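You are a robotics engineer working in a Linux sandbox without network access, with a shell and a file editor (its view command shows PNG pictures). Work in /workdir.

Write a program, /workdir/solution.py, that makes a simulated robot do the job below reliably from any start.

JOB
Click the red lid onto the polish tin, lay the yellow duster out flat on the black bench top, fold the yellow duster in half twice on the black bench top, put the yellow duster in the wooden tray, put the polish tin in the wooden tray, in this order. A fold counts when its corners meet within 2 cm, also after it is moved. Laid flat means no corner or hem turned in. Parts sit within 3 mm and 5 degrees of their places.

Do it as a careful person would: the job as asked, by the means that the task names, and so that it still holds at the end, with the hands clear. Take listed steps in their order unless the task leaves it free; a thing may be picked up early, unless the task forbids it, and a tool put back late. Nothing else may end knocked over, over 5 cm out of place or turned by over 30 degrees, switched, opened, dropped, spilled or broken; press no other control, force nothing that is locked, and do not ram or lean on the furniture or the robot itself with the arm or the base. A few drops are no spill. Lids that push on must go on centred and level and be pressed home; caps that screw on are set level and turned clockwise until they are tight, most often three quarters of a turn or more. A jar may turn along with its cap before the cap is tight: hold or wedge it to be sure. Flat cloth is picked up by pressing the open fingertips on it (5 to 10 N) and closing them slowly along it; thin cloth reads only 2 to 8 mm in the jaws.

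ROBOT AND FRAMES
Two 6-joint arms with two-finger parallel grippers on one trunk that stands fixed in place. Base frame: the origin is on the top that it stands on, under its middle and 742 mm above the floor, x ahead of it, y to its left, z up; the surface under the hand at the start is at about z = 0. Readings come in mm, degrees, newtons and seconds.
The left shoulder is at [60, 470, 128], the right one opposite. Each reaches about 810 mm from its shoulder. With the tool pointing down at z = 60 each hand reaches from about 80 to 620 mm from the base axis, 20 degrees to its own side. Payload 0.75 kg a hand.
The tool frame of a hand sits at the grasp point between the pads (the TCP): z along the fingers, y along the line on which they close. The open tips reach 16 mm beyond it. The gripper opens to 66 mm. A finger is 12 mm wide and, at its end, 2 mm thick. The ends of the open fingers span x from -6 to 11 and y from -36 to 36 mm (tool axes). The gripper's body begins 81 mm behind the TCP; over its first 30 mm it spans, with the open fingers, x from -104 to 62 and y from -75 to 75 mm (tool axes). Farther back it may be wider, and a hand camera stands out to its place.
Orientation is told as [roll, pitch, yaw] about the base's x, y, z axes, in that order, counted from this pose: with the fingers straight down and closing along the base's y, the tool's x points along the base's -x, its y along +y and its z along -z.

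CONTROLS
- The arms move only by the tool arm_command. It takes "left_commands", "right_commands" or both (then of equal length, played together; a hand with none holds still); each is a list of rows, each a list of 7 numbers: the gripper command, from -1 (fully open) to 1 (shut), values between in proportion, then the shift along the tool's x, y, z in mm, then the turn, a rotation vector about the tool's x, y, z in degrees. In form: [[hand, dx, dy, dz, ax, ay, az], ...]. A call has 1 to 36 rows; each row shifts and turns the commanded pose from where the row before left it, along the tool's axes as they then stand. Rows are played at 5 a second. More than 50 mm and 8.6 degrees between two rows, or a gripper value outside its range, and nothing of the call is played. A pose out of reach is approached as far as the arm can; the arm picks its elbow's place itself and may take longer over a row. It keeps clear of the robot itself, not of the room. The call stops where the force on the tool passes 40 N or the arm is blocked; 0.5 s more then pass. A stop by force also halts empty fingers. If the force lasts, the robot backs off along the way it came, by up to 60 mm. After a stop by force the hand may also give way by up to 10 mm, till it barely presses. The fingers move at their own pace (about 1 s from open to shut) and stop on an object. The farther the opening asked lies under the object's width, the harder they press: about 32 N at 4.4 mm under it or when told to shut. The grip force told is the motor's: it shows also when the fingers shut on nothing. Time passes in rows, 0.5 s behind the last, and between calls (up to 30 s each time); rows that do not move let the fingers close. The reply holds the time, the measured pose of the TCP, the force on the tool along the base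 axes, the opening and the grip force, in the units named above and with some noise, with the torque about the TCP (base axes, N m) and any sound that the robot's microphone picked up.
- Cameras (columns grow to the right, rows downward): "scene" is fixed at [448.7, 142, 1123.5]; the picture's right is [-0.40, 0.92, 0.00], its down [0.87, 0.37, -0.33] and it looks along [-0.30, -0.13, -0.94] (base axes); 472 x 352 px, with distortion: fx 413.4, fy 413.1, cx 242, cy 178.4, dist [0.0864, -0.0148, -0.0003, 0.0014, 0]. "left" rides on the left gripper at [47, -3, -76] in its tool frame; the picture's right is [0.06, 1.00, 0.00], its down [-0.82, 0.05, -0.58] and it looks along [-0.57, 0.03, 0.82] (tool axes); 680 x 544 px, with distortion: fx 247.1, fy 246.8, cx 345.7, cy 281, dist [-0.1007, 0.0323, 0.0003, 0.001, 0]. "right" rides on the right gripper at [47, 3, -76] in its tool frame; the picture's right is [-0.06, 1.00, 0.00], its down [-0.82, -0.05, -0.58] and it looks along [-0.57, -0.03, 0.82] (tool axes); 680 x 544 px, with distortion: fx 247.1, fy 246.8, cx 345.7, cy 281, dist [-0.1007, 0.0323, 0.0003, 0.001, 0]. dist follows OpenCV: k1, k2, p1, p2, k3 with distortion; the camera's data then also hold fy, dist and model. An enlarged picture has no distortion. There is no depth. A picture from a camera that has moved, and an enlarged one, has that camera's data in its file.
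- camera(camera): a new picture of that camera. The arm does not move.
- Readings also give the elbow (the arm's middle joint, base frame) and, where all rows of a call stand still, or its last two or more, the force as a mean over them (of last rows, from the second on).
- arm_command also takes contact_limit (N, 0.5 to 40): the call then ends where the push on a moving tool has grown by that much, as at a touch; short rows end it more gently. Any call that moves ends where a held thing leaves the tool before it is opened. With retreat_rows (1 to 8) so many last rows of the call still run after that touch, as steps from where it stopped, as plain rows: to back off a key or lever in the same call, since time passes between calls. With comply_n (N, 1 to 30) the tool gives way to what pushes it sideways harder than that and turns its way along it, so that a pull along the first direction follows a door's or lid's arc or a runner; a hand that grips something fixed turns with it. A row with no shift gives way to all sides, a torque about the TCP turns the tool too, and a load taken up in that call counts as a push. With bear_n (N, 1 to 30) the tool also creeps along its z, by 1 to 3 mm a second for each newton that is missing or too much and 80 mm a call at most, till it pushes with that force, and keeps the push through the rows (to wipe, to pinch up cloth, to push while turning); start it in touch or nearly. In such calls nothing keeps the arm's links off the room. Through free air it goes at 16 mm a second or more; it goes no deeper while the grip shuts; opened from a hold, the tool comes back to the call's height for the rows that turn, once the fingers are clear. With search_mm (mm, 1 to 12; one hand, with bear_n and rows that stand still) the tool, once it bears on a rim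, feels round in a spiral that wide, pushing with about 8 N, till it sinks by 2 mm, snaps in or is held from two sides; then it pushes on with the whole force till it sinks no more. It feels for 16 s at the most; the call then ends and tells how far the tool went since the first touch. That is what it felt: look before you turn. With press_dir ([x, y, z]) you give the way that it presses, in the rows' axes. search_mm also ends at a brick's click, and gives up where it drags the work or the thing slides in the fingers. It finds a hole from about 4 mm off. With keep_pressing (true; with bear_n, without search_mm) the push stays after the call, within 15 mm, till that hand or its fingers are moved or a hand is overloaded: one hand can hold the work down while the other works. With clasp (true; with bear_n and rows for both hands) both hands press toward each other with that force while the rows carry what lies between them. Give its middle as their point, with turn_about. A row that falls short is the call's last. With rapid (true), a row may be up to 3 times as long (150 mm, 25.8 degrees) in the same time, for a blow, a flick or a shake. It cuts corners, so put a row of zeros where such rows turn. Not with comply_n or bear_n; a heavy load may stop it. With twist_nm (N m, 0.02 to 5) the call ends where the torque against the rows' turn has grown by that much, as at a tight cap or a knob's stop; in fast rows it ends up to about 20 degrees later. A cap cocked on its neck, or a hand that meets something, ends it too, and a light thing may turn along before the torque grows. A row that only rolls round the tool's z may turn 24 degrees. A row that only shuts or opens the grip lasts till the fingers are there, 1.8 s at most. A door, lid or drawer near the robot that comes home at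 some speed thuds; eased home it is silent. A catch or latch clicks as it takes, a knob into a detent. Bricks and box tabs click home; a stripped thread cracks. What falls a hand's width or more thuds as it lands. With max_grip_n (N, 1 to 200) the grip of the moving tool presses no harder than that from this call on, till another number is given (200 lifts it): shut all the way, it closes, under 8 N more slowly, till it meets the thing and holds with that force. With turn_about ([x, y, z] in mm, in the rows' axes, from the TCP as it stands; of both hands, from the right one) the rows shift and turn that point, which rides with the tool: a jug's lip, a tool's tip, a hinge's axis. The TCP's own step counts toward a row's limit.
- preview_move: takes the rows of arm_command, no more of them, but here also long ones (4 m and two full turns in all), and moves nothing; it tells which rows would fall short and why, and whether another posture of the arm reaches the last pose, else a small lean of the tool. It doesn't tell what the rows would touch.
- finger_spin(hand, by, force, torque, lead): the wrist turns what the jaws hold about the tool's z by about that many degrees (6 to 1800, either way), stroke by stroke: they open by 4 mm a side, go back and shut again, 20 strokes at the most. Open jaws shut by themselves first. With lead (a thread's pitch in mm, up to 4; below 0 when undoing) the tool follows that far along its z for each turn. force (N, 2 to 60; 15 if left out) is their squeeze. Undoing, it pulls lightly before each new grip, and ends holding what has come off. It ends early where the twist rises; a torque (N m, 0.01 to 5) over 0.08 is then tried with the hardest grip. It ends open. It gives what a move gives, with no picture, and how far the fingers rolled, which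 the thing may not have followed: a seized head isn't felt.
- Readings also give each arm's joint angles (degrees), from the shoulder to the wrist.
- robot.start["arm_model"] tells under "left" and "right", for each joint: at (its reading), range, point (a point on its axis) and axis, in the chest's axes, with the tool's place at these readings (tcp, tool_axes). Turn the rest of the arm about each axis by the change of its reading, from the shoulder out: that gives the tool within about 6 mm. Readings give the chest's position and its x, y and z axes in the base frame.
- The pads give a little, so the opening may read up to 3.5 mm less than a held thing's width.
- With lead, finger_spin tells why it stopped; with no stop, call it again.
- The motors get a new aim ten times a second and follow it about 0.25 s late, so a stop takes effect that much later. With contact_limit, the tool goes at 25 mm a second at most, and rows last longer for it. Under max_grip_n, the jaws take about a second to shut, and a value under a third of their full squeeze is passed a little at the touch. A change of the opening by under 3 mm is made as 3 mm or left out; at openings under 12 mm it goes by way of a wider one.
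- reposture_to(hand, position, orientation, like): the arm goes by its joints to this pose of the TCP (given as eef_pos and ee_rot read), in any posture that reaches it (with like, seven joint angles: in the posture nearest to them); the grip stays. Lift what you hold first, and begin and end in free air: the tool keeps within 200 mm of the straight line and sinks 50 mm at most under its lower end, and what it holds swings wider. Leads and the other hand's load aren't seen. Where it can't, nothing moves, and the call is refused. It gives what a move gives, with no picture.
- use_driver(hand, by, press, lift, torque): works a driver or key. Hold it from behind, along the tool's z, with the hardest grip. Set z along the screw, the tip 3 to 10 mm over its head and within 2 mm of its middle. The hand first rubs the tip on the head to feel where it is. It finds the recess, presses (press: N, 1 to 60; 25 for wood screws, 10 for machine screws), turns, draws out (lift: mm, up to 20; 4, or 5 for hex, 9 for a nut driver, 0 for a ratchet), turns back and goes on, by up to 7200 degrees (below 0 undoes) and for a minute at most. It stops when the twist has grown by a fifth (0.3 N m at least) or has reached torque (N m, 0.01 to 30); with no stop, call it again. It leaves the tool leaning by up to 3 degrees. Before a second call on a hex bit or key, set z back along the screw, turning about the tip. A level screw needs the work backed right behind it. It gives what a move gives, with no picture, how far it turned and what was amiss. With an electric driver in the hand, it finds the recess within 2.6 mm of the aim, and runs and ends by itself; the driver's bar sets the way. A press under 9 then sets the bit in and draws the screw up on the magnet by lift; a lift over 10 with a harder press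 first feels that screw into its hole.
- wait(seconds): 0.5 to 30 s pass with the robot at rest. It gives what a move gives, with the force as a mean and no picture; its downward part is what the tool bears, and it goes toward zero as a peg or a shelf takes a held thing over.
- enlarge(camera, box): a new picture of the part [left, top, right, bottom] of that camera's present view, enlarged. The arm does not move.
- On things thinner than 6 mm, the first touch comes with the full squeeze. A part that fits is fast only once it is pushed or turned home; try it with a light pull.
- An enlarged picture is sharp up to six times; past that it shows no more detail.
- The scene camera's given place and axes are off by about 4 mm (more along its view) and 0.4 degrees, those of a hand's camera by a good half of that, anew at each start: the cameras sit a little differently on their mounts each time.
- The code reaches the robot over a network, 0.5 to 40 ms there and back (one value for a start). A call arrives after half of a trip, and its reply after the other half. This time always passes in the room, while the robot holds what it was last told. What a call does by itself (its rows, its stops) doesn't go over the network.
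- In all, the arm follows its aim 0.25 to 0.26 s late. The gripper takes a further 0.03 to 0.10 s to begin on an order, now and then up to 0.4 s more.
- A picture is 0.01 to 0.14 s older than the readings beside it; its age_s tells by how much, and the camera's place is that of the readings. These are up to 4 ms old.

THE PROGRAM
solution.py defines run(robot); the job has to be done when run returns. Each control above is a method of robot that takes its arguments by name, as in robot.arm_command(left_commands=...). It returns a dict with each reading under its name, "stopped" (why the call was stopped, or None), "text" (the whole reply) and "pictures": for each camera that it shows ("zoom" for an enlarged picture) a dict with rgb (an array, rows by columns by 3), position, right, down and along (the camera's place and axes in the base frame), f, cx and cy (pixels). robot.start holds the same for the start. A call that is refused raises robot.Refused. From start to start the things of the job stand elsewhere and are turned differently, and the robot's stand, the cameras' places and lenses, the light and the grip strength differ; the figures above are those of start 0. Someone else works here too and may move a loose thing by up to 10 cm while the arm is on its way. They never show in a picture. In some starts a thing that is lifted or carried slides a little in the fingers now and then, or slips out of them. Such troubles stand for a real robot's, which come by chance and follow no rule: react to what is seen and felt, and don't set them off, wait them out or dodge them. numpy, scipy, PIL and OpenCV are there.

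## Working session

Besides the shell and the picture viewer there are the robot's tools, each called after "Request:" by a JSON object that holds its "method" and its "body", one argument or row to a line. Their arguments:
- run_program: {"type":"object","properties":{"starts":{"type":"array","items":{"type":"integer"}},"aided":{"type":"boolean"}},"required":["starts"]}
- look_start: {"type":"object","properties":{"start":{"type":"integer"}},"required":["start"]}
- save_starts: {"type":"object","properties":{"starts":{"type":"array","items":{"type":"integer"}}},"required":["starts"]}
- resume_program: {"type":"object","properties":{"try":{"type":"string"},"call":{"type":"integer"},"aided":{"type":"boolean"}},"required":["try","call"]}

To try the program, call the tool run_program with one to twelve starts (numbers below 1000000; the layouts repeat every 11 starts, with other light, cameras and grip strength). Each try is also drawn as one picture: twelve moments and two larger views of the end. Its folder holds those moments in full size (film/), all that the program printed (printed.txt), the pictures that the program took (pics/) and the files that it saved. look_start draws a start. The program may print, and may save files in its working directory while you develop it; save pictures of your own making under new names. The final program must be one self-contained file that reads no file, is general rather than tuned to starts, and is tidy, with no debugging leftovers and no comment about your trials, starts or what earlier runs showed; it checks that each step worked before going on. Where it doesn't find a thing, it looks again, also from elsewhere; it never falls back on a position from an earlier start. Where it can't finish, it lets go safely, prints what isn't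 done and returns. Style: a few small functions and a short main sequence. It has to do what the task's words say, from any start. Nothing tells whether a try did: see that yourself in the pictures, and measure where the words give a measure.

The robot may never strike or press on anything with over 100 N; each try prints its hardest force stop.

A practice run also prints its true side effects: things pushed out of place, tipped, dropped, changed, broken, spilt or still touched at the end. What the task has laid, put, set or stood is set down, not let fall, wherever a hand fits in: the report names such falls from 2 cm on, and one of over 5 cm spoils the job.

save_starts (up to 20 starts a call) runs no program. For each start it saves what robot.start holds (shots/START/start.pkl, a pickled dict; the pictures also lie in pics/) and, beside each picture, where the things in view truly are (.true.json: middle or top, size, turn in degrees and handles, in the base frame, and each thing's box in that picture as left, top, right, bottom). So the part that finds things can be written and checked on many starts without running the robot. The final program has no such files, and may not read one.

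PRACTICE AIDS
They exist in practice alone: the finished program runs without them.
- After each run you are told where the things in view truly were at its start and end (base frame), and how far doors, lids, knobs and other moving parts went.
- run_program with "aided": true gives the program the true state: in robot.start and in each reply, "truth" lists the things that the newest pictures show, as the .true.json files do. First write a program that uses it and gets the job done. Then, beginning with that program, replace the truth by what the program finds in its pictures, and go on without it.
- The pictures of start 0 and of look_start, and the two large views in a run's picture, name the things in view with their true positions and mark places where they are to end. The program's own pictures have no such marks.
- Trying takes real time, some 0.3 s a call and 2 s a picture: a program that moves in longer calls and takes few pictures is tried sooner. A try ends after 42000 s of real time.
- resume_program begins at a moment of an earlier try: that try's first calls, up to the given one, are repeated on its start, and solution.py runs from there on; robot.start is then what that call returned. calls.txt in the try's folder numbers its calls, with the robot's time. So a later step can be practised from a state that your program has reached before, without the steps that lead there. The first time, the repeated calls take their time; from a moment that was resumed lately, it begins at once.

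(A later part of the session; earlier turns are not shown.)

```bash
cd /workdir && cat src/c_rig.py src/d_setup.py src/e_find.py
```

```text
# ---------------------------------------------------------------- the robot

class Rig:
    """The two arms and three cameras, moved and read in true coordinates."""

    PLAY = vec(0.33, 0.46, 0.42, 0.15, 0.12, 0.25)  # how far friction keeps each joint behind its command

    def __init__(self, robot):
        self.robot, self.reading, self.calibration = robot, dict(robot.start), Calibration()
        self.command, self.heard = {hand: self.joints(hand) for hand in HANDS}, ""
        self.opening = {hand: WIDEST if self.width(hand) > 60 else 0.0 for hand in HANDS}
        self.scene = self.tagged("scene", robot.start["pictures"].get("scene") or robot.camera(camera="scene")["pictures"]["scene"])

    def read_pose(self, hand):
        rot = Rotation.from_euler("xyz", self.reading[hand + "_ee_rot"], degrees=True).as_matrix() @ FINGERS_DOWN
        return vec(*self.reading[hand + "_eef_pos"]), rot

    def joints(self, hand):
        roll = self.reading[hand + "_joint angles"][4] * (-1 if hand == "left" else 1)
        return inverse(hand, *self.read_pose(hand), roll)

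    def pose(self, hand):
        return self.calibration.true_pose(hand, self.joints(hand))

    def width(self, hand):
        return self.reading[hand + "_gripper_width"]

    def tagged(self, camera, picture):
        point, rot = (np.zeros(3), np.eye(3)) if camera == "scene" else self.read_pose(camera)
        mount = rot.T @ (picture["position"] - point), rot.T @ camera_axes(picture)
        joints = None if camera == "scene" else self.joints(camera)
        return self.calibration.correct({**picture, "camera": camera, "mount": mount, "joints": joints})

    def look(self, camera):
        reply = self.robot.camera(camera=camera)
        self.reading.update(reply)
        picture = self.tagged(camera, reply["pictures"][camera])
        if camera == "scene":
            self.scene = picture
        return picture

    def look_at(self, middle, half):
        """The scene camera's enlarged picture of a square of the bench."""
        scene = self.calibration.correct(self.scene)
        pixels = project(scene, [middle + half * heading(angle) for angle in range(0, 360, 45)])
        size = vec(*scene["rgb"].shape[1::-1])
        low = np.clip(pixels.min(0), 0, size - 24)
        box = [int(v) for v in (*low, *np.clip(pixels.max(0), low + 24, size))]
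        return self.tagged("scene", self.robot.enlarge(camera="scene", box=box)["pictures"]["zoom"])

    def play(self, tracks, rest=0, **options):
        """Send each hand along its track of (joint angles, opening), one entry a row. True if nothing stopped it."""
        rows, ends = {}, {}
        for hand, track in tracks.items():
            before, rows[hand] = self.joints(hand), []
            lag, (point, rot) = self.command[hand] - before, forward(hand, self.command[hand])
            for q, opening in track:
                lag, before = np.clip(lag + 5 * wrap(q - before), -self.PLAY, self.PLAY), q
                to_point, to_rot = forward(hand, q + lag)
                rows[hand].append([float(v) for v in (1 - 2 * opening / WIDEST, *rot.T @ (to_point - point), *turn_between(rot, to_rot))])
                point, rot = to_point, to_rot
            rows[hand] += [rows[hand][-1][:1] + [0] * 6] * rest
            ends[hand], self.opening[hand] = before + lag, track[-1][1]
        finished = self.send(rows, **options)
        for hand in tracks:
            lag = np.clip(wrap(ends[hand] - self.joints(hand)), -self.PLAY, self.PLAY)
            self.command[hand] = self.joints(hand) + lag * finished
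        return finished

    def send(self, rows, **options):
        steps = np.concatenate(list(rows.values()))
        if norm(steps[:, 1:4]).max() > 49.5 or norm(steps[:, 4:]).max() > 8.5:
            options["rapid"] = True
        for first in range(0, len(next(iter(rows.values()))), 36):
            self.reading.update(self.robot.arm_command(**{hand + "_commands": r[first:first + 36] for hand, r in rows.items()}, **options))
            self.heard += " ".join(line for line in self.reading["text"].splitlines() if line.startswith("heard"))
            if self.reading["stopped"]:
                return False
        return True

    def move(self, paths, pace=45.0, ease=False, rest=0, **options):
        """Move hands together in straight lines through their poses, at `pace` mm a row. A third entry sets the opening."""
        now = {hand: (*self.pose(hand), self.opening[hand]) for hand in paths}
        tracks = {hand: [(self.joints(hand), None)] for hand in paths}
        for goals in zip(*paths.values()):
            goals = {hand: (*goal, now[hand][2])[:3] for hand, goal in zip(paths, goals)}
            twist = {hand: turn_between(now[hand][1], goals[hand][1]) for hand in paths}
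            length = max(max(norm(goals[hand][0] - now[hand][0]) / pace, norm(twist[hand]) / max(pace / 4, 6)) for hand in paths)
            shares = np.linspace(0, 1, int(np.ceil(length * (1.3 if ease else 1) + 1e-6)) + 1)[1:]
            for share in shares - np.sin(2 * np.pi * shares) / 10 if ease else shares:
                for hand, (point, rot, _) in now.items():
                    pose = point + share * (goals[hand][0] - point), rot @ turn(share * twist[hand])
                    tracks[hand].append((self.calibration.joints_for(hand, *pose, tracks[hand][-1][0][3]), goals[hand][2]))
            now = goals
        return self.play({hand: track[1:] for hand, track in tracks.items()}, rest, **options)

    def swing(self, goals, pace=70.0, rest=0):
        """Move hands together to their poses by turning each joint evenly, for long ways through free air."""
        starts = {hand: self.joints(hand) for hand in goals}
        ends = {hand: self.calibration.joints_for(hand, *goal[:2]) for hand, goal in goals.items()}
        length = 1.0
        for hand in goals:
            poses = [forward(hand, q) for q in np.linspace(starts[hand], ends[hand], 9)]
            for (a, rot_a), (b, rot_b) in zip(poses, poses[1:]):
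                length = max(length, 8 * norm(b - a) / pace, 32 * norm(turn_between(rot_a, rot_b)) / pace)
        shares = np.linspace(0, 1, int(np.ceil(length)) + 2)[1:]
        shares -= np.sin(2 * np.pi * shares) / 16
        return self.play({hand: [(starts[hand] + share * (ends[hand] - starts[hand]), (*goal, self.opening[hand])[2]) for share in shares]
                          for hand, goal in goals.items()}, rest)

    def settle(self, goals, within=2.0, tries=3):
        """Correct the hands' poses till they are within so many mm of their goals. True if they are."""
        for left in range(tries, -1, -1):
            off = {hand: [goal] for hand, goal in goals.items() if norm(self.pose(hand)[0] - goal[0]) > within}
            if not off or not left:
                return not off
            self.move(off)

    def bear(self, hand, force, openings):
        """Press along the fingers with this force, for one row per opening."""
        self.send({hand: [[1 - 2 * opening / WIDEST] + [0] * 6 for opening in openings]}, bear_n=force)
        self.command[hand], self.opening[hand] = self.joints(hand), openings[-1]

    def grip(self, openings, **options):
        """Set the fingers' openings and wait for them."""
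        self.opening.update(openings)
        return self.send({hand: [[1 - 2 * opening / WIDEST] + [0] * 6] for hand, opening in openings.items()}, **options)


# ---------------------------------------------------------------- getting ready

def side(hand):
    return 1 if hand == "left" else -1


def parked(hand):
    return vec(280, 490 * side(hand), 220), aim(0), WIDEST


def rise(rig, height=130.0):
    """Bring hands that are low straight up."""
    low = {hand: [(at(point, height), rot)] for hand in HANDS for point, rot in [rig.pose(hand)] if point[2] < height - 10}
    for hand, [(point, rot)] in low.items():
        if not reachable(hand, point, rot):
            low[hand] = [(point - 50 * heading(outward(hand, point)), rot)]
    if low:
        rig.move(low)


def park(rig, rest=0):
    rise(rig)
    away = {hand: parked(hand) for hand in HANDS if norm(rig.pose(hand)[0] - parked(hand)[0]) > 20 or rig.opening[hand] < WIDEST}
    if away:
        rig.swing(away, rest=rest)


def calibrate(rig, near):
    """Look at the free part of the bench, on the near hand's side, from many postures and with all cameras."""
    s, far = side(near), other(near)
    tours = {near: [(300, 320, 230, 0, 0, 0), (260, 220, 150, -70, 0, 0), (290, 80, 150, -60, 0, 0), (260, 60, 280, 0, 25, 0),
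                    (210, 130, 160, 0, 45, 0), (230, 170, 170, 30, 35, 70), (240, 200, 150, 70, 0, 0), (280, 260, 200, 20, -20, 20)],
             far: [(270, -60, 250, 0, 10, 0), (260, 0, 150, -60, 0, 0), (250, 20, 170, -20, 35, -50), (250, 130, 150, 0, 40, 0),
                   (250, 60, 280, 20, 35, 0), (250, 20, 150, 60, 10, 0), (290, -20, 190, 30, 30, 50)]}
    pictures = []
    rig.swing({hand: parked(hand) for hand in HANDS})
    pictures += [rig.look_at(vec(x, y * s, 0), 130) for x, y in ((250, 30), (250, 250), (120, 150))]
    for hand, tour in tours.items():
        for x, y, z, yaw, tilt, toward in tour:
            point = vec(x, y * s, z)
            rig.swing({hand: (point, aim(outward(hand, point) - s * yaw, tilt, outward(hand, point) - s * toward))}, rest=2)
            pictures.append(rig.look(hand))
        rig.swing({hand: parked(hand)})
    rig.calibration, shared = fit_calibration(pictures, vec(220, 130 * s))
    return pictures, shared



# ---------------------------------------------------------------- finding things

def coloured(picture, hues, saturations, darkest):
    """Mask of a colour, ending where the colour has faded by half."""
    hue, saturation, value = cv2.split(cv2.cvtColor(blur(picture["rgb"], 0.8) / 255, cv2.COLOR_RGB2HSV))
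    mask = (hues[0] < wrap(hue)) & (wrap(hue) < hues[1]) & (saturations[0] < saturation) & (saturation <= saturations[1]) & (value > darkest)
    strength = saturation * value * mask
    inner = cv2.erode(np.uint8(mask), disc(2)) > 0
    return inner | (strength > 0.5 * cv2.dilate(strength, disc(2)))


RED, WAX, YELLOW, WOOD = ((-18, 10), (0.3, 1), 0.1), ((20, 56), (0.33, 1), 0.16), ((26, 60), (0.56, 1), 0.16), ((22, 52), (0.2, 0.62), 0.42)
Round = namedtuple("Round", "name colour radius low top")  # the coloured part, a disc from height `low` to `top`
LID, TIN = Round("red lid", RED, 28.3, 1, 12.5), Round("polish tin", WAX, 23.3, 34, 35)
CLOSED_TIN = Round("closed tin", RED, 28.3, 27, 38.5)
HELD_LID_RADIUS = 27.9
TRAY = vec(320, 240)


def fit_round(picture, pixels, thing):
    """Middle and radius of the upright disc with this outline, and the share of the outline that fits it."""
    upper, lower = (on_level(picture, pixels, z)[:, :2] for z in (thing.top, thing.low))
    grain = norm(at(upper.mean(0), thing.top) - picture["position"]) / picture["f"]

    def misfit(circle):
        share = np.clip(((circle[:2] - upper) * (lower - upper)).sum(1) / (norm(lower - upper) ** 2 + 1e-9), 0, 1)
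        return norm(upper + share[:, None] * (lower - upper) - circle[:2]) - circle[2] + grain / 2

    fit = least_squares(misfit, [*upper.mean(0), thing.radius], loss="cauchy", f_scale=grain)
    return at(fit.x, thing.top), fit.x[2], np.mean(np.abs(fit.fun) < 0.5 + grain)


def find_round(picture, thing, slack=0.18):
    """The middle of the thing's top and its radius, if the picture shows it whole."""
    found = []
    for patch in patches(cv2.morphologyEx(np.uint8(coloured(picture, *thing.colour)), cv2.MORPH_OPEN, disc(1)), 50):
        pixels = outline(patch)
        spread = np.ptp(on_level(picture, pixels, thing.top), axis=0)[:2] / (2 * thing.radius)
        if 0.6 < spread.min() and spread.max() < 1.6:
            middle, radius, share = fit_round(picture, pixels, thing)
            around = project(picture, [middle + 2 * thing.radius * heading(angle) for angle in range(0, 360, 15)])
            bright = cv2.remap(picture["rgb"].max(2), np.float32(around)[None], None, cv2.INTER_NEAREST)
            if abs(radius / thing.radius - 1) < slack and share > 0.7 and np.median(bright) < 140 and -230 < middle[0] < 560:
                found.append((share, middle, radius))
    return max(found, key=lambda entry: entry[0])[1:] if found else None


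def find_tray(picture):
    """The middle of the tray and the bearing of its length."""
    grid = Map((200, 0), 600, 4)
    wood, dark = grid.draw(picture, np.float32(coloured(picture, *WOOD)), np.float32(picture["rgb"].max(2) < 110), z=20)
    offsets = np.abs(np.stack([Map((0, 0), 242, 4).places @ turn(angle * Z) for angle in range(0, 180, 2)])[..., :2]) - TRAY / 2
    best = 0.55, None
    for angle, beyond in zip(range(0, 180, 2), offsets.max(-1)):
        inside, around = np.float32(beyond < 0), np.float32((beyond > 6) & (beyond < 30))
        score = cv2.filter2D(wood, -1, inside / inside.sum()) * np.sqrt(np.abs(cv2.filter2D(dark, -1, around / around.sum())))
        if score.max() > best[0]:
            best = score.max(), (grid.place(np.unravel_index(score.argmax(), score.shape)[::-1]) + vec(2, 2, 0), angle)
    return best[1]


def find_duster(picture, z=3.0):
    """The outline of the duster, as points on the level z."""
    for patch in patches(cv2.morphologyEx(np.uint8(coloured(picture, *YELLOW)), cv2.MORPH_OPEN, disc(1)), 100)[:3]:
        points = on_level(picture, outline(patch), z)
        if 3500 < area(points) < 130000 and -260 < points[:, 0].mean() < 580:
            return points
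    return None


def area(points):
    return cv2.contourArea(np.float32(points[:, :2]))


def depth(points, spot):
    """How far a spot lies inside an outline."""
    return cv2.pointPolygonTest(np.float32(points[:, :2]), (float(spot[0]), float(spot[1])), True)


def search(rig, finder, what):
    """What the finder makes of the first picture that shows it: from the scene camera, then from the hands, moved about."""
    for x, y, yaw in ((None,) * 3, (250, 170, 0), (130, 560, 0), (330, 330, 90), (120, 200, -90)):
        if x is not None:
            rise(rig)
            points = {hand: vec(x, y * side(hand), 260) for hand in HANDS}
            rig.swing({hand: (point, aim(outward(hand, point) + yaw * side(hand))) for hand, point in points.items()}, rest=3)
        for camera in ("scene", *HANDS):
            found = finder(rig.look(camera))
            if found is not None:
                return found
    raise Trouble(f"the {what} is nowhere to be seen")
```

```bash
cd /workdir && cat src/f_tin.py src/g_cloth.py
```

```text
# ---------------------------------------------------------------- the tin

def facing(hand, point):
    return aim(outward(hand, point))


def sight(rig, hand, thing, place=None):
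    """Hover over a round thing till the hand's camera has it right below. The middle of its top."""
    for _ in range(6):
        if place is None:
            place = search(rig, lambda picture: find_round(picture, thing), thing.name)[0]
        hover = at(place, thing.top + 60), facing(hand, place), WIDEST
        if norm(rig.pose(hand)[0] - hover[0]) > 90:
            rise(rig)
            rig.swing({hand: (at(place, 130), *hover[1:])})
        rig.move({hand: [hover]}, pace=25, ease=True, rest=2)
        found = find_round(rig.look(hand), thing, 0.1)
        if found and norm(found[0] - place) < 15:
            return found[0]
        place = found and found[0]
    raise Trouble(f"the {thing.name} cannot be made out from above")


def take(rig, hand, thing, height):
    """Close the fingers round a thing, their tips at this height."""
    for _ in range(4):
        place = sight(rig, hand, thing)
        above, down = [(at(place, z + TIP), facing(hand, place)) for z in (thing.top + 6, height)]
        rig.move({hand: [above]}, pace=20, ease=True)
        rig.settle({hand: above}, 1.5, 5)
        rig.move({hand: [down]}, pace=8)
        if rig.settle({hand: down}, 2.5, 2):
            rig.grip({hand: 0})
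            if holds_round(rig, hand):
                return place
            rig.grip({hand: WIDEST})
    raise Trouble(f"the {thing.name} cannot be grasped")


def holds_round(rig, hand):
    return 50 < rig.width(hand) < 61


def carry(rig, hand, tip_goal, height):
    """Lift what the hand holds till the fingertips are at `height`, and take it over to a place. True if it is still held."""
    point, rot = rig.pose(hand)
    lifted = point + (height + TIP - point[2]) * Z
    path = [reaching(hand, at(spot, height), outward(hand, spot)) for spot in np.linspace(lifted, tip_goal, 4)[1:]]
    rig.move({hand: [(lifted, rot)]}, pace=15)
    if holds_round(rig, hand):
        rig.move({hand: path}, pace=30, rest=2)
    return holds_round(rig, hand)


def lid_in_hand(rig, hand, picture, held):
    """The middle of the held lid's top in the tool's axes, starting from a guess."""
    point, rot = rig.pose(hand)
    top = (point + rot @ held)[2]
    found = find_round(picture, LID._replace(low=top - 11.5, top=top))
    if found is None:
        return held
    return rot.T @ (picture["position"] + (found[0] - picture["position"]) * HELD_LID_RADIUS / found[1] - point)


def seat_lid(rig, hand, tin, held):
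    """Lower the lid over the tin's neck, trying a little to the side where it lands on the rim. True once it is over."""
    rot = facing(hand, tin)

    def lid_top():
        point, now = rig.pose(hand)
        return (point + now @ held)[2]

    for miss in (0, 0, 1.5, 1.5, 1.5, 2.5, 2.5, 2.5):
        rig.turns = getattr(rig, "turns", 0) + 1
        middle = tin + miss * heading(130 * rig.turns)
        over, entering, down = [(at(middle, top) - rot @ held, rot) for top in (52, 46.5, 41.5)]
        rig.move({hand: [(over[0] + 3 * Z, rot)]}, pace=20, ease=True)
        rig.settle({hand: over}, 0.9, 8); log('   over', rig.pose(hand)[0] - over[0])
        rig.move({hand: [entering]}, pace=3); log('   entering', rig.pose(hand)[0] - entering[0], rig.reading[hand + '_ft_force'])
        rig.move({hand: [down]}, pace=3); log('   down', rig.pose(hand)[0] - down[0], rig.reading[hand + '_ft_force'])
        if not holds_round(rig, hand):
            return False
        if lid_top() < 44:
            return True
    return False


def put_lid_on(rig, hand):
    """Take the lid and set it on the tin. True if it sits there."""
    tin = sight(rig, hand, TIN)
    lid = take(rig, hand, LID, 3.0)
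    point, rot = rig.pose(hand)
    held = rot.T @ (lid - point) * vec(1, 0, 1); log('held guess', held)
    for _ in range(4):
        if not carry(rig, hand, tin + 52 * heading(outward(hand, tin)), 62):
            break
        picture = rig.look(hand); keep('tinview', picture)
        found = find_round(picture, TIN); log('tin', tin, 'found', found)
        if found and norm(found[0] - tin) < 8:
            held = lid_in_hand(rig, hand, picture, held); log('held', held)
            if seat_lid(rig, hand, found[0], held):
                rig.grip({hand: WIDEST})
                return True
            break
        tin = (found or search(rig, lambda view: find_round(view, TIN), TIN.name))[0]
    if holds_round(rig, hand) and carry(rig, hand, tin + 110 * heading(outward(hand, tin) + 120 * side(hand)), 50):
        rig.move({hand: [(at(rig.pose(hand)[0], point[2]), rig.pose(hand)[1])]}, pace=10)
    rig.grip({hand: WIDEST})
    return False


def press_lid(rig, hand):
    """Press on the middle of the lid with the shut fingers. True if it clicked."""
    lid = sight(rig, hand, CLOSED_TIN, at(rig.pose(hand)[0], CLOSED_TIN.top))
    over = lid + (TIP + 5) * Z, facing(hand, lid), 0.0
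    rig.move({hand: [(over[0] + 15 * Z, *over[1:])]}, pace=10, rest=2)
    rig.settle({hand: over}, 2)
    for force in (5, 14, 22, 30):
        if not clicked(rig):
            rig.bear(hand, force, [0] * 5); log('press', force, rig.pose(hand)[0] - lid, rig.heard)
    rig.move({hand: [(over[0] + 20 * Z, over[1])]}, pace=15)
    return clicked(rig)


def clicked(rig):
    return "snap" in rig.heard or "click" in rig.heard


def close_tin(rig, hand):
    for _ in range(4):
        rig.heard = ""
        if put_lid_on(rig, hand) and (press_lid(rig, hand) or press_lid(rig, hand)):
            return
    raise Trouble("the lid has not clicked")


def move_tin(rig, hand, goal, lift):
    """Stand the closed tin at a place, lifting it by so much on the way. True if it got there."""
    take(rig, hand, CLOSED_TIN, 16.0)
    arrived = carry(rig, hand, goal, 16 + lift)
    if arrived:
        rig.move({hand: [(at(goal, goal[2] + 15 + TIP), facing(hand, goal))]}, pace=8, ease=True)
    rig.grip({hand: WIDEST})
    rise(rig)
    return arrived


# ---------------------------------------------------------------- handling the duster

SIDE = 314.0  # the duster's side
INSET = 14.0  # a pinch lies this far from either edge of a corner
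PINCH = 34.0  # the fingers' opening for a pinch


def survey(rig, z=3.0):
    """With the hands out of the way, the duster's outline."""
    park(rig, rest=2)
    rough = search(rig, lambda picture: find_duster(picture, z), "duster")
    middle, radius = cv2.minEnclosingCircle(np.float32(rough[:, :2]))
    picture = rig.look_at(at(middle, 0), radius + 35); rig.last = picture
    points = find_duster(picture, z)
    return rough if points is None or area(points) < 0.6 * area(rough) else points


def pinch_poses(hand, spot, closing):
    """Poses to pinch at a spot, the fingers closing along a bearing or near it, each with how awkward it is."""
    for off in (0, 20, -20, 45, -45, 90):
        for yaw in (closing + off + 90, closing + off - 90):
            toward = yaw if abs(wrap(yaw - outward(hand, spot))) < 90 else yaw + 180
            pose = reaching(hand, at(spot, 0), yaw, toward, 46)
            if pose and trunk_room(*pose) > 8:
                lean = np.degrees(np.arccos(np.clip(-pose[1][2, 2], -1, 1)))
                yield abs(off) / 2 + lean + abs(wrap(yaw - outward(hand, spot))) / 10, yaw, pose


def still_there(picture, points, spot):
    """Whether a hand's picture shows the duster round a spot as its outline says."""
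    grid = Map(spot, 60, 2)
    seen, free = grid.draw(picture, np.float32(coloured(picture, *YELLOW)), np.float32(past_fingers(picture)), z=points[0, 2])
    expected = cv2.fillPoly(np.zeros(seen.shape, np.uint8), [np.int32(grid.cell(points))], 1)
    sure = (free > 0.99) & (cv2.morphologyEx(expected, cv2.MORPH_GRADIENT, disc(4)) == 0)
    wrong = sure & ((seen > 0.5) != (expected > 0)); log('   wrong', wrong.sum(), 'of', (sure & (expected > 0)).sum())
    return wrong.sum() < 60 + 0.3 * (sure & (expected > 0)).sum()


def backed(pose, way):
    return pose[0] - way * pose[1][:, 2], pose[1]


def holds_cloth(rig, hands):
    return all(rig.width(hand) > 0.6 for hand in hands)


def pinch(rig, poses, points, opening=PINCH):
    """Press the open fingertips on the cloth and shut them, unless it has been moved. True if every hand holds."""
    rig.swing({hand: (*backed(pose, 110), WIDEST) for hand, pose in poses.items()})
    rig.move({hand: [backed(pose, 65)] for hand, pose in poses.items()}, rest=2)
    if not all(still_there(keep(f'{rig.count}pre{hand}', rig.look(hand)), points, pose[0] + TIP * pose[1][:, 2]) for hand, pose in poses.items()):
        return False
    rig.move({hand: [(*backed(pose, 40), opening), backed(pose, 14)] for hand, pose in poses.items()}, pace=15)
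    rig.settle({hand: backed(pose, 12) for hand, pose in poses.items()}, 2.5)
    for hand, pose in poses.items():
        rig.move({hand: [backed(pose, 3)]}, pace=8)
        rig.bear(hand, 6, [opening, opening, 0]); log('   pinched', hand, rig.pose(hand)[0] - pose[0], rig.width(hand), rig.reading[hand + '_ft_force'], rig.reading['stopped'], rig.reading['time_s'])
    rig.move({hand: [backed(pose, 20)] for hand, pose in poses.items()}, pace=10, rest=1); log('   lifted', [rig.width(hand) for hand in poses])
    return holds_cloth(rig, poses)


def let_go(rig, hands):
    rig.grip({hand: 44 for hand in hands})
    rig.move({hand: [backed(rig.pose(hand), 60)] for hand in hands}, pace=20)


def route(hand, tips, yaws):
    """Poses that take the fingertips through these points, or None if the arm cannot do it."""
    poses = [reaching(hand, tip, yaw) for tip, yaw in zip(tips, yaws)]
    return None if any(pose is None for pose in poses) else poses


def trail(rig, hand, start, end, height):
    """Hang the held duster over one place and draw it down along the bench to another."""
    point, rot = rig.pose(hand)
    tips = [at(point, 130), *np.linspace(at(point, 200), at(start, height), 5)[1:]]
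    slope = np.linspace(at(start, height), at(end, 25), 9)[1:]
    roll = wrap(bearing(-rot[:, 0]) - outward(hand, point))
    yaws = [outward(hand, tip) + roll * 0.6 ** i for i, tip in enumerate([*tips, *slope])]
    poses = route(hand, [*tips, *slope], yaws)
    if rig.move({hand: poses[:len(tips)]}, pace=40, rest=5) and holds_cloth(rig, [hand]):
        show(rig, 'hang', [hand]); rig.look('scene'); dust(rig, 'hang')
        rig.move({hand: poses[len(tips):]}, pace=30)
    show(rig, 'trailed', [hand])
    let_go(rig, [hand])


def fetch(rig, hand, points):
    """Grab the heap where it is nearest to the free bench and draw it out there."""
    s = side(hand)
    grid = Map(points.mean(0), 200, 5)
    spots = [spot for spot in grid.places.reshape(-1, 3) if depth(points, spot) > 20]
    spot = min(spots, key=lambda spot: abs(spot[0] - 230) + 0.3 * abs(spot[1] - 200 * s) + 5 * max(0, 150 - norm(spot + 25 * X)))
    rot = aim(0, 24, -140 * s) if spot[0] < 30 else aim(outward(hand, spot), 24)
    pose = at(spot, 8) - TIP * rot[:, 2], rot; log('heap', spot, trunk_room(*pose), inverse(hand, *pose))
    rig.swing({hand: (vec(np.clip(spot[0], 80, 400), 230 * s, 220), aim(bearing(-rot[:, 0])))})
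    rig.move({hand: [backed(pose, 130)]}, rest=2)
    if not still_there(keep(f'{rig.count}pre{hand}', rig.look(hand)), points, spot):
        return
    rig.move({hand: [pose]}, pace=25)
    rig.grip({hand: 0}); show(rig, 'heap', [hand])
    rig.move({hand: [backed(pose, 130), (vec(np.clip(spot[0], 80, 400), 230 * s, 330), aim(bearing(-rot[:, 0])))]}, pace=35)
    if holds_cloth(rig, [hand]):
        trail(rig, hand, vec(240, 400 * s), vec(240, 10 * s), 380)


def sheet_paths(near, spots, span, drop):
    """Fingertip paths that lift two pinched spots, hang the duster between them and draw it onto the bench toward the robot.

    The spots are held `span` apart across the way; the far hand's spot lies `drop` lower on the cloth.
    """
    far, s = other(near), side(near)
    middle, line = (spots[near] + spots[far]) / 2, spots[near] - spots[far]
    twist = wrap(90 * s - bearing(line))
    paths = {near: [], far: []}

    def add(middle, line, turned):
        for hand, sign in ((near, 0.5), (far, -0.5)):
            paths[hand].append((middle + sign * line, turned))

    for share, z in ((0, 0.25), (0.15, 0.55), (0.35, 0.8), (0.6, 1), (0.8, 1), (1, 1)):
        length = norm(line) + share * (np.hypot(span, drop) - norm(line)) - 8 * (share < 1)
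        slant = np.arctan2(drop, span) * share
        add(at(middle + share * (vec(470, 140 * s, 0) - middle), z * (320 - drop / 2)),
            length * (np.cos(slant) * heading(bearing(line) + share * twist) + np.sin(slant) * Z), share * twist)
    for share in np.linspace(0, 1, 9)[1:]:
        top = vec(470 - 368 * share, 140 * s, 320 - 308 * share)
        down = min(abs(drop) * np.cos(share * np.pi / 2), top[2] - 12)
        lag = vec(np.sqrt(drop ** 2 - down ** 2), 0, -down)
        add(top + lag / 2, span * s * Y - np.sign(drop) * lag, twist)
    return paths


def plan_sheet(near, points, ends, span=None, high=None):
    """Pinch poses and routes that lay the duster out from the two ends of one of its edges; None if out of reach."""
    far = other(near)
    ends = dict(zip((far, near), sorted(ends, key=lambda end: end[1] * side(near))))
    along = unit(ends[near] - ends[far])
    inward = np.cross(Z, along) * np.sign(np.cross(along, points.mean(0) - ends[far])[2])
    spots = {hand: at(ends[hand] + INSET * (inward + sign * along), 0) for hand, sign in ((far, 1), (near, -1))}
    length, drop = norm(spots[near] - spots[far]), 0.0
    if high is not None and length > SIDE - 2 * INSET:
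        span = SIDE - 2 * INSET
        drop = np.sqrt(length ** 2 - span ** 2) * (1 if norm(high - ends[near]) < norm(high - ends[far]) else -1)
    paths, plan = sheet_paths(near, spots, span or length, drop), {}
    for hand in HANDS:
        for _, yaw, pose in sorted(pinch_poses(hand, spots[hand], bearing(inward)), key=lambda option: option[0]):
            poses = route(hand, [tip for tip, _ in paths[hand]], [yaw + turned for _, turned in paths[hand]])
            if poses:
                plan[hand] = pose, poses
                break
    log('plan', spots, 'length', length, 'drop', drop, list(plan))
    return plan if len(plan) == 2 else None


def lay_sheet(rig, plan, points):
    """True if both hands held on till the duster was down."""
    held = pinch(rig, {hand: plan[hand][0] for hand in HANDS}, points)
    held = held and rig.move({hand: plan[hand][1][:6] for hand in HANDS}, pace=35, rest=5) and holds_cloth(rig, HANDS)
    show(rig, 'hang'); keep(f'{rig.count}hang', rig.look('scene')); dust(rig, 'hang')
    held = held and rig.move({hand: plan[hand][1][6:] for hand in HANDS}, pace=25)
    if held:
        rig.move({hand: [(plan[hand][1][-1][0] - 6 * Z, plan[hand][1][-1][1])] for hand in HANDS}, pace=10)
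        show(rig, 'laid')
    for hand in HANDS:
        if not held and holds_cloth(rig, [hand]) and rig.pose(hand)[0][2] > 80:
            rig.swing({other(hand): parked(other(hand))})
            trail(rig, hand, vec(240, 200 * side(rig.near)), vec(240, 0), 330)
    let_go(rig, HANDS)
    return held


def straight_edges(points, least=150):
    """Pairs of corners of the outline's hull between which the outline runs nearly straight, the longest first."""
    hull = cv2.approxPolyDP(cv2.convexHull(np.float32(points[:, :2])), 7, True)[:, 0]
    edges = []
    for a, b in zip(hull, np.roll(hull, -1, 0)):
        a, b = at(a, 0), at(b, 0)
        if norm(b - a) > least:
            edges.append((a, b, max(-depth(points, spot) for spot in np.linspace(a, b, 20))))
    return sorted(edges, key=lambda edge: -norm(edge[1] - edge[0]))
```

```bash
cd /workdir && cat dev/devlib.py dev/lab.py dev/lab2.py dev/lab3.py dev/e15.py
```

```text
import pickle, time, os, json
np.set_printoptions(precision=1, suppress=True, linewidth=200)
T0 = time.time()
def log(*a):
    with open('log.txt', 'a') as f: print(*a, file=f)
def truth(rig, name):
    return [x for x in rig.reading['truth'] if x['name'] == name and ('centre' in x or 'bench' in name)][0]
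def corners(rig): return np.array(truth(rig, 'yellow duster')['own_corners'])
def show(rig, tag, hands=HANDS):
    for h in hands:
        p, R = rig.pose(h)
        log(f"{tag} t={rig.reading['time_s']} real={time.time()-T0:.0f} {h} p={p} z={np.round(R[:,2],2).tolist()} F={rig.reading[h+'_ft_force']} w={rig.width(h)} q={rig.joints(h)} {rig.reading['stopped'] or ''}")
def dust(rig, tag=''):
    d = truth(rig, 'yellow duster'); log('   duster', tag, np.int32(d['own_corners']).tolist(), 'open', d['lies_open'], 'top', d['top_z'])
KEEP = {}
def keep(name, pic):
    KEEP[name] = pic; pickle.dump(pic, open(f'k_{name}.pkl', 'wb')); cv2.imwrite(f'k_{name}.png', pic['rgb'][..., ::-1]); return pic
def start_no(): return int(os.getcwd().split('start')[-1].split('_')[0])
def do_cal(rig, near):
    pics, shared = calibrate(rig, near); pickle.dump((pics, rig.calibration.values), open('cal.pkl', 'wb')); log('cal', shared, rig.calibration.arm, rig.calibration.mount['scene'])
def load_cal(rig, run):
    rig.calibration = Calibration(pickle.load(open(f'/workdir/runs/{run}/cal.pkl', 'rb'))[1])
def cal_or_load(rig, near):
    import glob
    f = sorted(glob.glob(f'/workdir/runs/*_start{start_no()}/cal.pkl'))
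    f = [x for x in f if int(x.split('/')[3][:3]) >= 7]
    if f: rig.calibration = Calibration(pickle.load(open(f[-1], 'rb'))[1]); rig.swing({hand: parked(hand) for hand in HANDS})
    else: do_cal(rig, near)
def look(rig, z=3.0, tag=''):
    rig.count += 1; points = survey(rig, z); keep(f'{rig.count}lie', rig.last); rig.look('scene'); dust(rig, f'LIE {rig.count} {tag} t={rig.reading["time_s"]} area={area(points)/986:.1f}')
    pickle.dump((points, corners(rig)), open(f't_{rig.count}lie.pkl', 'wb')); return points
def quad(points):
    box = cv2.boxPoints(cv2.minAreaRect(np.float32(points[:, :2]))); box = np.c_[box, np.zeros(4)]
    out = []
    for k in range(4):
        d = unit(unit(box[k] - box[k - 1]) + unit(box[k] - box[(k + 1) % 4])); out.append(at(points[(points @ d).argmax()], 0))
    return np.array(out)
def braced(hand, pose, force):
    tip = pose[0] + TIP * pose[1][:, 2]
    rot = turn(force / 8 * (norm((pose[0] - 184 * pose[1][:, 2] - SHOULDER[hand])[:2]) / 470) ** 2 * heading(outward(hand, tip) + 90)) @ pose[1]
    return tip - TIP * rot[:, 2], rot
def nip(rig, poses, inward, opening, force=8, step=0):
    wanted, poses = poses, {hand: braced(hand, pose, force) for hand, pose in poses.items()}
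    rig.swing({hand: (*backed(pose, 90), opening) for hand, pose in poses.items()})
    rig.move({hand: [backed(pose, 40), (pose[0] + 14 * Z, pose[1])] for hand, pose in poses.items()}, pace=20, ease=True)
    rig.settle({hand: (pose[0] + 13 * Z, pose[1]) for hand, pose in poses.items()}, 2.0)
    rig.move({hand: [(pose[0] + 3 * Z, pose[1])] for hand, pose in poses.items()}, pace=8)
    rows = [[1 - 2 * o / WIDEST, 0, 0, 0, 0, 0, 0] for o in [opening] * 6 + [0]]
    a = {hand: rig.pose(hand)[0] - pose[0] for hand, pose in poses.items()}
    down = -np.mean([pose[1][2] for pose in poses.values()], 0)
    try: rig.send({hand: rows for hand in poses}, bear_n=force, press_dir=[float(v) for v in down])
    except rig.robot.Refused as e:
        log('refused', e)
        for hand in list(poses)[::-1]: rig.send({hand: rows}, bear_n=force, press_dir=[float(v) for v in down])
    for hand, pose in poses.items():
        rig.command[hand], rig.opening[hand] = rig.joints(hand), 0
        log('   pinched', hand, a[hand], '->', rig.pose(hand)[0] - pose[0], 'turn', turn_between(wanted[hand][1], rig.pose(hand)[1]), rig.width(hand), rig.reading[hand + '_ft_force'], rig.reading['stopped'], rig.reading['time_s'])
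        keep(f'{rig.count}shut{hand}', rig.look(hand))
    dust(rig, 'shut')
    rig.move({hand: [(pose[0] + 25 * Z, pose[1])] for hand, pose in wanted.items()}, pace=10, rest=1); log('   lifted', [rig.width(hand) for hand in poses])
    return holds_cloth(rig, poses)
VAR = {'perp': (9, 15, 90, 36), 'along': (17, 8, 0, 24), 'diag': (16, 16, 45, 36), 'diag2': (13, 13, 45, 36), 'diag3': (19, 19, 45, 44)}
def shots(rig, tag):
    for h in HANDS: keep(f'{rig.count}{tag}{h}', rig.look(h))
    rig.look('scene'); dust(rig, tag)
def release(rig, outward_ways, mode):
    hands = list(outward_ways); shots(rig, 'laid')
    rig.grip({hand: 50 for hand in hands}); shots(rig, 'open')
    if mode == 1:
        rig.move({hand: [(p + 48 * outward_ways[hand], R)] for hand in hands for p, R in [rig.pose(hand)]}, pace=12); show(rig, 'swept', hands); shots(rig, 'swept')
    rig.move({hand: [backed(rig.pose(hand), 60)] for hand in hands}, pace=20)
def grips(points, ends, variant):
    a, b, angle, opening = VAR[variant]; out = {}
    for hand in ends:
        along = unit(ends[other(hand)] - ends[hand]); inward = np.cross(Z, along); inward *= np.sign(inward @ (points.mean(0) - ends[hand]))
        out[hand] = ends[hand] + a * along + b * inward, np.cos(np.radians(angle)) * along + np.sin(np.radians(angle)) * inward
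    return out, opening
def relay(rig, near, points, variant, mode, stretch=0):
    far, s = other(near), side(near)
    Q = quad(points); front = sorted(sorted(Q, key=lambda c: -c[0])[:2], key=lambda c: c[1] * s); ends = dict(zip((far, near), front)); log('quad', np.int32(Q).tolist(), variant, mode, stretch)
    G, opening = grips(points, ends, variant); plan = {}
    spots = {h: G[h][0] for h in HANDS}; a, b, angle, _ = VAR[variant]
    span = SIDE - 2 * (a + 2.5) - 0.5 * opening * np.cos(np.radians(angle)) + stretch
    paths = sheet_paths(near, spots, span, 0.0)
    for hand, sign in ((near, 1), (far, -1)):
        tw = paths[hand][-1][1]
        paths[hand] = paths[hand][:5] + [(vec(x, s * (145 + sign * span / 2), z), tw) for x, z in [(485, 300), (430, 280), (375, 260), *np.linspace((375, 260), (112, 22), 7)[1:], (100, 6)]]
    for hand in HANDS:
        for _, yaw, pose in sorted(pinch_poses(hand, spots[hand], bearing(G[hand][1])), key=lambda option: option[0]):
            poses = route(hand, [tip for tip, _ in paths[hand]], [yaw + turned for _, turned in paths[hand]])
            if poses: plan[hand] = pose, poses; log('  yaw', hand, yaw, 'closing', bearing(G[hand][1])); break
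    if nip(rig, {h: plan[h][0] for h in HANDS}, {h: G[h][1] for h in HANDS}, opening):
        if rig.move({hand: plan[hand][1][:6] for hand in HANDS}, pace=35, rest=3):
            show(rig, 'hang'); keep(f'{rig.count}hang', rig.look('scene')); dust(rig, 'hang')
            rig.move({hand: plan[hand][1][6:] for hand in HANDS}, pace=25)
        rig.settle({hand: plan[hand][1][-1] for hand in HANDS}, 2.5, 1)
        show(rig, 'laid'); release(rig, {near: unit(vec(-1, s, 0)), far: unit(vec(-1, -s, 0))}, mode)
    else: let_go(rig, HANDS)
def leaned(hand, tip, yaw, toward, least=0):
    for tilt in range(least, 70, 2):
        rot = aim(yaw, tilt, toward)
        if reachable(hand, tip - TIP * rot[:, 2], rot): return tip - TIP * rot[:, 2], rot
    raise Trouble(f'reach {hand} {tip} {yaw}')
def midfold(rig, near, edges, inset, opening, least, end_middle, end_bearing, way, yaw0, low, force=8, step=0):
    far, s = other(near), side(near)
    line = unit(edges[near] - edges[far]); spots = {near: edges[near] - inset * line, far: edges[far] + inset * line}
    span = norm(spots[near] - spots[far]); b0 = bearing(line); tw = wrap(end_bearing - b0); mid = (spots[near] + spots[far]) / 2
    sign = {near: 1, far: -1}
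    hang = end_middle - 200 * way
    path = [(at(mid, 0), 0), (at(mid, 20), 0), (at(mid, 90), 0), (at(mid, 170), 0)] + [(at(mid + k * (hang - mid), 170), k * tw) for k in (0.25, 0.5, 0.75, 1)]
    path += [(at(hang + d * way, z), tw) for d, z in ((5, 150), (60, 125), (125, 70), (180, 22), (200, low))]
    poses = {}
    for hand in HANDS:
        poses[hand] = []
        for m, t in path:
            tip = m + sign[hand] * span / 2 * heading(b0 + t); yaw = b0 + t + yaw0[hand]
            poses[hand].append(leaned(hand, tip, yaw, (b0 + t + (180 if hand == near else 0)) if least or not t else outward(hand, tip), least))
    log('midfold', spots, [inverse(h, *poses[h][k]) for h in HANDS for k in (0, 7, -1)])
    if not nip(rig, {h: poses[h][0] for h in HANDS}, None, opening, force, step): let_go(rig, HANDS); return False
    rig.move({h: poses[h][2:4] for h in HANDS}, pace=25, rest=1); show(rig, 'up'); shots(rig, 'up')
    rig.move({h: poses[h][4:8] for h in HANDS}, pace=30, rest=3); show(rig, 'hang'); keep(f'{rig.count}hang', rig.look('scene')); dust(rig, 'hang')
    rig.move({h: poses[h][8:] for h in HANDS}, pace=20); show(rig, 'laid'); shots(rig, 'laid')
    drop(rig, {h: poses[h][-1] for h in HANDS}, way); return True
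def drop(rig, poses, way):
    rig.move({h: [(p + 14 * way, R, 30), (p + 28 * way, R, WIDEST), (p + 36 * way + 12 * Z, R), (p + 36 * way + 70 * Z, R)] for h, (p, R) in poses.items()}, pace=16)
def to_tray(rig, near, points, tray, reach, force):
    far, s = other(near), side(near)
    Q = quad(points); a, b = sorted(Q, key=lambda c: c[0])[:2]; along = unit(a - b); inward = np.cross(Z, along); inward *= np.sign(inward[0])
    edge = (a + b) / 2; edge = min([p for p in points if abs((p - edge) @ along) < 12], key=lambda p: p @ inward) @ inward * inward + edge @ along * along
    yaw = bearing(inward) + 90 * s; log('to tray', edge, yaw)
    sweep_pinch(rig, far, at(edge - 2 * inward, 0), inward, yaw, reach, 7, force); keep(f'{rig.count}shut', rig.look(far)); dust(rig, 'shut')
    spot = at(edge + reach * inward, 0)
    way = heading(tray[1]); way *= -np.sign(way[0])
    end = tray[0] + 85 * way; hang = end - 165 * way; tw = wrap(bearing(way) - bearing(-inward))
    path = [(at(spot + 10 * inward, 50), 0), (at(spot + 40 * inward, 120), 0), (at(spot + 50 * inward, 190), 0)]
    path += [(at(path[-1][0] + k * (hang - path[-1][0]), 190), k * tw) for k in (0.33, 0.66, 1)]
    path += [(at(hang + d * way, z + 6), tw) for d, z in ((10, 135), (55, 105), (105, 62), (150, 22), (165, 14))]
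    poses = [leaned(far, tip, yaw + t, outward(far, tip)) for tip, t in path]
    rig.move({far: poses[:3]}, pace=25, rest=1); show(rig, 'up', [far]); shots(rig, 'up')
    rig.move({far: poses[3:6]}, pace=30, rest=3); show(rig, 'hang', [far]); keep(f'{rig.count}hang', rig.look('scene')); dust(rig, 'hang')
    rig.move({far: poses[6:]}, pace=20); show(rig, 'laid', [far]); shots(rig, 'laid')
    drop(rig, {far: poses[-1]}, 0.7 * way); return True
def spread(rig, hand, force, opening):
    g = lambda o: 1 - 2 * o / WIDEST
    rows = [[1, 0, 0, 0, 0, 0, 0]] * 4 + [[g(o), 0.01, 0, 0, 0, 0, 0] for o in np.arange(14, opening, 6)] + [[g(opening), 0, 0, 0, 0, 0, 0]]
    rig.send({hand: rows}, bear_n=force); rig.command[hand], rig.opening[hand] = rig.joints(hand), opening; show(rig, 'spread', [hand])
def begin(robot):
    rig = Rig(robot); rig.count = 0; rig.near = near = 'left' if start_no() % 11 == 7 else 'right'
    cal_or_load(rig, near); return rig, near
def rows_for(poses, openings):
    return [[float(v) for v in (1 - 2 * o / WIDEST, *a[1].T @ (b[0] - a[0]), *turn_between(a[1], b[1]))] for a, b, o in zip(poses, poses[1:], openings)]
def sweep_pinch(rig, hand, edge, inward, yaw, reach, thick, force=8, gap=8, most=16):
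    pin = at(edge + reach * inward, thick); poses = []; os_ = [*np.arange(reach + gap, 6, -4), 0]
    for o in os_:
        tilt = min(np.degrees(np.arctan2(thick + 0.5, o)), most); rot = aim(yaw, tilt, bearing(inward))
        u = np.cos(np.radians(tilt)) * inward + np.sin(np.radians(tilt)) * Z
        poses.append(braced(hand, (pin - o / 2 * u - TIP * rot[:, 2], rot), force))
    rig.swing({hand: (*backed(poses[0], 60), os_[0])})
    rig.move({hand: [backed(poses[0], 10)]}, pace=20, ease=True); rig.settle({hand: backed(poses[0], 9)}, 1.5)
    rig.move({hand: [backed(poses[0], 1)]}, pace=6)
    rig.send({hand: rows_for([poses[0]] * 4 + poses[1:] + [poses[-1]], [os_[0]] * 3 + os_[1:] + [0])}, bear_n=force, press_dir=[float(v) for v in -poses[0][1][2]])
    rig.command[hand], rig.opening[hand] = rig.joints(hand), 0
    log('sweep', hand, reach, thick, force, 'err', rig.pose(hand)[0] - poses[-1][0], turn_between(poses[-1][1], rig.pose(hand)[1]), 'w', rig.width(hand), rig.reading['stopped'])
    return poses
def tipped(tip, rot): return tip - TIP * rot[:, 2], rot
def tip_of(rig, hand): p, R = rig.pose(hand); return p + TIP * R[:, 2]
def yielding(hand, pose, force):
    """shift of the fingertips and turn of the tool under an upward force"""
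    reach = norm((pose[0] - 184 * pose[1][:, 2] - SHOULDER[hand])[:2]) / 500; out, lean = heading(outward(hand, pose[0])), at(pose[1][:, 2], 0)
    return force * (0.4 * reach ** 2 * out + 0.75 * lean), force * np.cross(0.14 * reach ** 2 * out + 0.14 * lean, Z)
def nip(rig, poses, opening, force, ff=1.0, squeeze=200):
    rig.swing({hand: (*backed(pose, 90), opening) for hand, pose in poses.items()})
    rig.move({hand: [backed(pose, 40), (pose[0] + 14 * Z, pose[1])] for hand, pose in poses.items()}, pace=20, ease=True)
    rig.settle({hand: (pose[0] + 13 * Z, pose[1]) for hand, pose in poses.items()}, 2.0)
    rig.move({hand: [(pose[0] + 3 * Z, pose[1])] for hand, pose in poses.items()}, pace=8)
    rows = {}
    for hand, pose in poses.items():
        shift, twist = yielding(hand, pose, force); g = 1 - 2 * opening / WIDEST
        path = [tipped(pose[0] + TIP * pose[1][:, 2] - k * ff * shift, turn(-k * twist) @ pose[1]) for k in (0, 0, 0.2, 0.45, 0.7, 0.9, 1, 1, 1)]
        rows[hand] = rows_for(path, [opening] * 7 + [0])
    a = {hand: rig.pose(hand)[0] - pose[0] for hand, pose in poses.items()}
    down = -np.mean([pose[1][2] for pose in poses.values()], 0)
    rig.send(rows, bear_n=force, press_dir=[float(v) for v in down], max_grip_n=squeeze)
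    for hand, pose in poses.items():
        rig.command[hand], rig.opening[hand] = rig.joints(hand), 0
        log('   pinched', hand, a[hand], '->', rig.pose(hand)[0] - pose[0], 'turn', turn_between(pose[1], rig.pose(hand)[1]), rig.width(hand), rig.reading[hand + '_grip_force'], rig.reading[hand + '_ft_force'], rig.reading['stopped'], rig.reading['time_s'])
        keep(f'{rig.count}shut{hand}', rig.look(hand))
    dust(rig, 'shut'); tips = {hand: tip_of(rig, hand) for hand in poses}
    rig.move({hand: [tipped(at(tips[hand], 25), pose[1])] for hand, pose in poses.items()}, pace=10, rest=1); log('   lifted', [rig.width(hand) for hand in poses], [tip_of(rig, h) - tips[h] for h in poses])
    return tips
def fold2(rig, near, points, insets, opening, force, lean, tilt, end, shift, slack, squeeze):
    far, s = other(near), side(near)
    Q = quad(points); Q = Q[np.argsort(Q[:, 1] * s)]; a, b = sorted(Q[2:], key=lambda c: c[0]); along = unit(b - a); line = np.cross(Z, along); line *= np.sign(line[1] * s)
    mid = Q.mean(0) + shift * along; row = (points[abs((points - mid) @ along) < 36] - mid) @ line
    lo, hi = np.median(row[row < 0]) - 2 + insets[0], np.median(row[row > 0]) + 2 - insets[1]
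    mid, span, b0 = mid + (lo + hi) / 2 * line, hi - lo, bearing(line); tw = wrap(90 * s - b0); way = X; hang = end - 190 * way
    log('fold2', mid, span, b0)
    tips = nip(rig, {hand: tipped(mid + sign * span / 2 * line, aim(b0 + 90 + 90 * sign, lean)) for hand, sign in ((near, 1), (far, -1))}, opening, force, 28, squeeze)
    span = min(span, norm(tips[near] - tips[far])) - slack; log('span', span)
    path = [(at(mid, 90), 0, 0), (at(mid, 170), 0, 0), (at((mid + hang) / 2, 170), tw / 2, 0), (at(hang, 170), tw, 0)]
    path += [(at(hang + d * way, z), tw, k * tilt) for d, z, k in ((5, 148, 0), (55, 122, 0.2), (115, 70, 0.6), (170, 28, 1), (190, 17, 1), (198, 18, 0.6), (206, 18, 0.2), (212, 40, 0), (212, 90, 0))]
    poses = {hand: [tipped(m + sign * span / 2 * heading(b0 + t), turn(-ti * heading(bearing(-way) + 90)) @ aim(b0 + t + 90 + 90 * sign, lean)) for m, t, ti in path] for hand, sign in ((near, 1), (far, -1))}
    rig.move({h: poses[h][:4] for h in HANDS}, pace=28, rest=3); show(rig, 'hang'); shots(rig, 'hang')
    if np.ptp(corners(rig)[:, :2], axis=0).max() > 70: return False
    rig.move({h: poses[h][4:9] for h in HANDS}, pace=22); show(rig, 'laid'); shots(rig, 'laid')
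    rig.move({h: [(*p, o) for p, o in zip(poses[h][9:], (30, 56, 56, 56))] for h in HANDS}, pace=14)
    return True
def steer(rig, hand, start, goal, yaw, twist, force=5):
    pose = tipped(at(start, 4), aim(yaw)); rig.swing({hand: (*backed(pose, 70), WIDEST)}); rig.move({hand: [backed(pose, 8)]}, pace=20, ease=True); rig.move({hand: [pose]}, pace=8)
    n = int(max(abs(twist) / 7, norm(goal - start) / 12)) + 1
    path = [tipped(at(start + k * (goal - start), 4), aim(yaw + k * twist)) for k in [0] * 3 + list(np.linspace(0, 1, n + 1)) + [1]]
    path = [forward(hand, rig.calibration.joints_for(hand, *p)) for p in path]
    rig.send({hand: rows_for(path, [WIDEST] * len(path))}, bear_n=force); rig.command[hand] = rig.joints(hand); show(rig, 'steered', [hand])
    rig.move({hand: [backed(rig.pose(hand), 60)]}, pace=20)
def slide_in(rig, near, points, tray, opening, force, height):
    far, s = other(near), side(near)
    Q = quad(points); a, b = sorted(Q, key=lambda c: c[1] * s)[:2]; along = unit(a - b); inward = np.cross(Z, along); inward *= np.sign(inward[1] * s)
    mid = Q.mean(0); edge = mid + ((points[abs((points - mid) @ along) < 12] - mid) @ inward).min() * inward
    spot = at(edge + (opening / 2 - 12) * inward, 0); facing_ = bearing(inward)
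    def pose(tip, b): return tipped(tip, aim(b - 90 * s, 5, b))
    nip(rig, {far: pose(spot, facing_)}, opening, force)
    way = heading(tray[1] + 90); way *= np.sign(-s * way[1]); length = np.cross(Z, way)
    rim = tray[0] - 113 * way + np.clip((spot - tray[0]) @ length, -55, 55) * length; b1 = facing_ + wrap(bearing(-way) - facing_)
    before = rim - 25 * way; log('slide', spot, rim)
    path = [pose(at(spot + 0.25 * (before - spot), 45), facing_), pose(at(before, height), b1)] + [pose(at(rim + d * way, z), b1) for d, z in ((45, height), (105, 26), (165, 21))]
    for k, p in enumerate(path):
        rig.move({far: [p]}, pace=18)
        if k: show(rig, f'slide{k}', [far]); keep(f'{rig.count}slide{k}', rig.look(far)); dust(rig)
    p, R = path[-1]; rig.move({far: [(p + 8 * way, R, 26), (p + 18 * way, R, 46), (p + 22 * way + 14 * Z, R), (p + 22 * way + 70 * Z, R)]}, pace=14); return True
def nip(rig, poses, opening, force, slant=0, squeeze=200):
    rig.swing({hand: (*backed(pose, 90), opening) for hand, pose in poses.items()})
    rig.move({hand: [backed(pose, 40), (pose[0] + 16 * Z, pose[1])] for hand, pose in poses.items()}, pace=20, ease=True)
    rig.settle({hand: (pose[0] + 15 * Z, pose[1]) for hand, pose in poses.items()}, 2.0)
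    rig.move({hand: [(pose[0] + 4 * Z, pose[1])] for hand, pose in poses.items()}, pace=8)
    a = {hand: rig.pose(hand)[0] - pose[0] for hand, pose in poses.items()}
    down = turn(slant * Y) @ -np.mean([pose[1][2] for pose in poses.values()], 0); push = dict(bear_n=force, press_dir=[float(v) for v in down])
    rig.send({hand: [[1 - 2 * o / WIDEST] + [0] * 6 for o in [opening] * 6] for hand in poses}, keep_pressing=True, **push)
    for i in range(2):
        rows, worst = {}, 0
        for hand, pose in poses.items():
            p, R = rig.pose(hand); axis = unit(np.cross(R[:, 1], Z)); roll = np.degrees(R[2, 1]); T = axis @ rig.reading[hand + '_torque']
            log('   pressed', hand, a[hand], '->', p - pose[0], 'roll', round(roll, 2), 'T', round(T, 2), rig.reading[hand + '_ft_force'])
            off = roll - 0.25 * T; worst = max(worst, abs(off)); b = tipped(p + TIP * R[:, 2], turn(-off * axis) @ R)
            rows[hand] = rows_for([(p, R), b, b], [opening] * 2)
        if worst < 0.25 or i == 1: break
        rig.send(rows, keep_pressing=True, **push)
    rig.send({hand: [[1] + [0] * 6] for hand in poses}, **push)
    for f in (10, 4):
        log('   widths', [(rig.width(hand), rig.reading[hand + '_grip_force'], rig.reading[hand + '_ft_force'][2], tip_of(rig, hand)[2].round(1)) for hand in poses]); rig.send({hand: [[1] + [0] * 6] * 4 for hand in poses}, **{**push, 'bear_n': f})
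    for hand, pose in poses.items():
        log('   pinched', hand, rig.pose(hand)[0] - pose[0], 'turn', turn_between(pose[1], rig.pose(hand)[1]), 'w', rig.width(hand), rig.reading[hand + '_grip_force'], rig.reading[hand + '_ft_force'], rig.reading['stopped'], rig.reading['time_s'])
    keep(f'{rig.count}shut', rig.look(list(poses)[0])); dust(rig, 'shut'); tips = {hand: tip_of(rig, hand) for hand in poses}
    rig.send({hand: [[1, *(float(v) for v in -down * 2), 0, 0, 0]] * 3 + [[1, *(float(v) for v in pose[1][2] * 8), 0, 0, 0]] * 2 for hand, pose in poses.items()})
    for hand in poses: rig.command[hand], rig.opening[hand] = rig.joints(hand), 0
    log('   lifted', [rig.width(hand) for hand in poses], [tip_of(rig, h) - tips[h] for h in poses])
    return tips
def run(robot):
    rig, near = begin(robot); far, s = other(near), side(near)
    v = (int(os.getcwd().split('/')[-1][:3]) - 33) % 3; log('variant', v)
    points = pickle.load(open('/workdir/runs/024_start6/t_1lie.pkl', 'rb'))[0]
    opening, force, squeeze = ((64, 21, 200), (44, 22, 200), (64, 22, 200))[v]
    if fold2(rig, near, points, (21, 25), opening, force, 30, 35, vec(300, 65 * s, 0), -6.5, 3, squeeze): look(rig, 6)
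```

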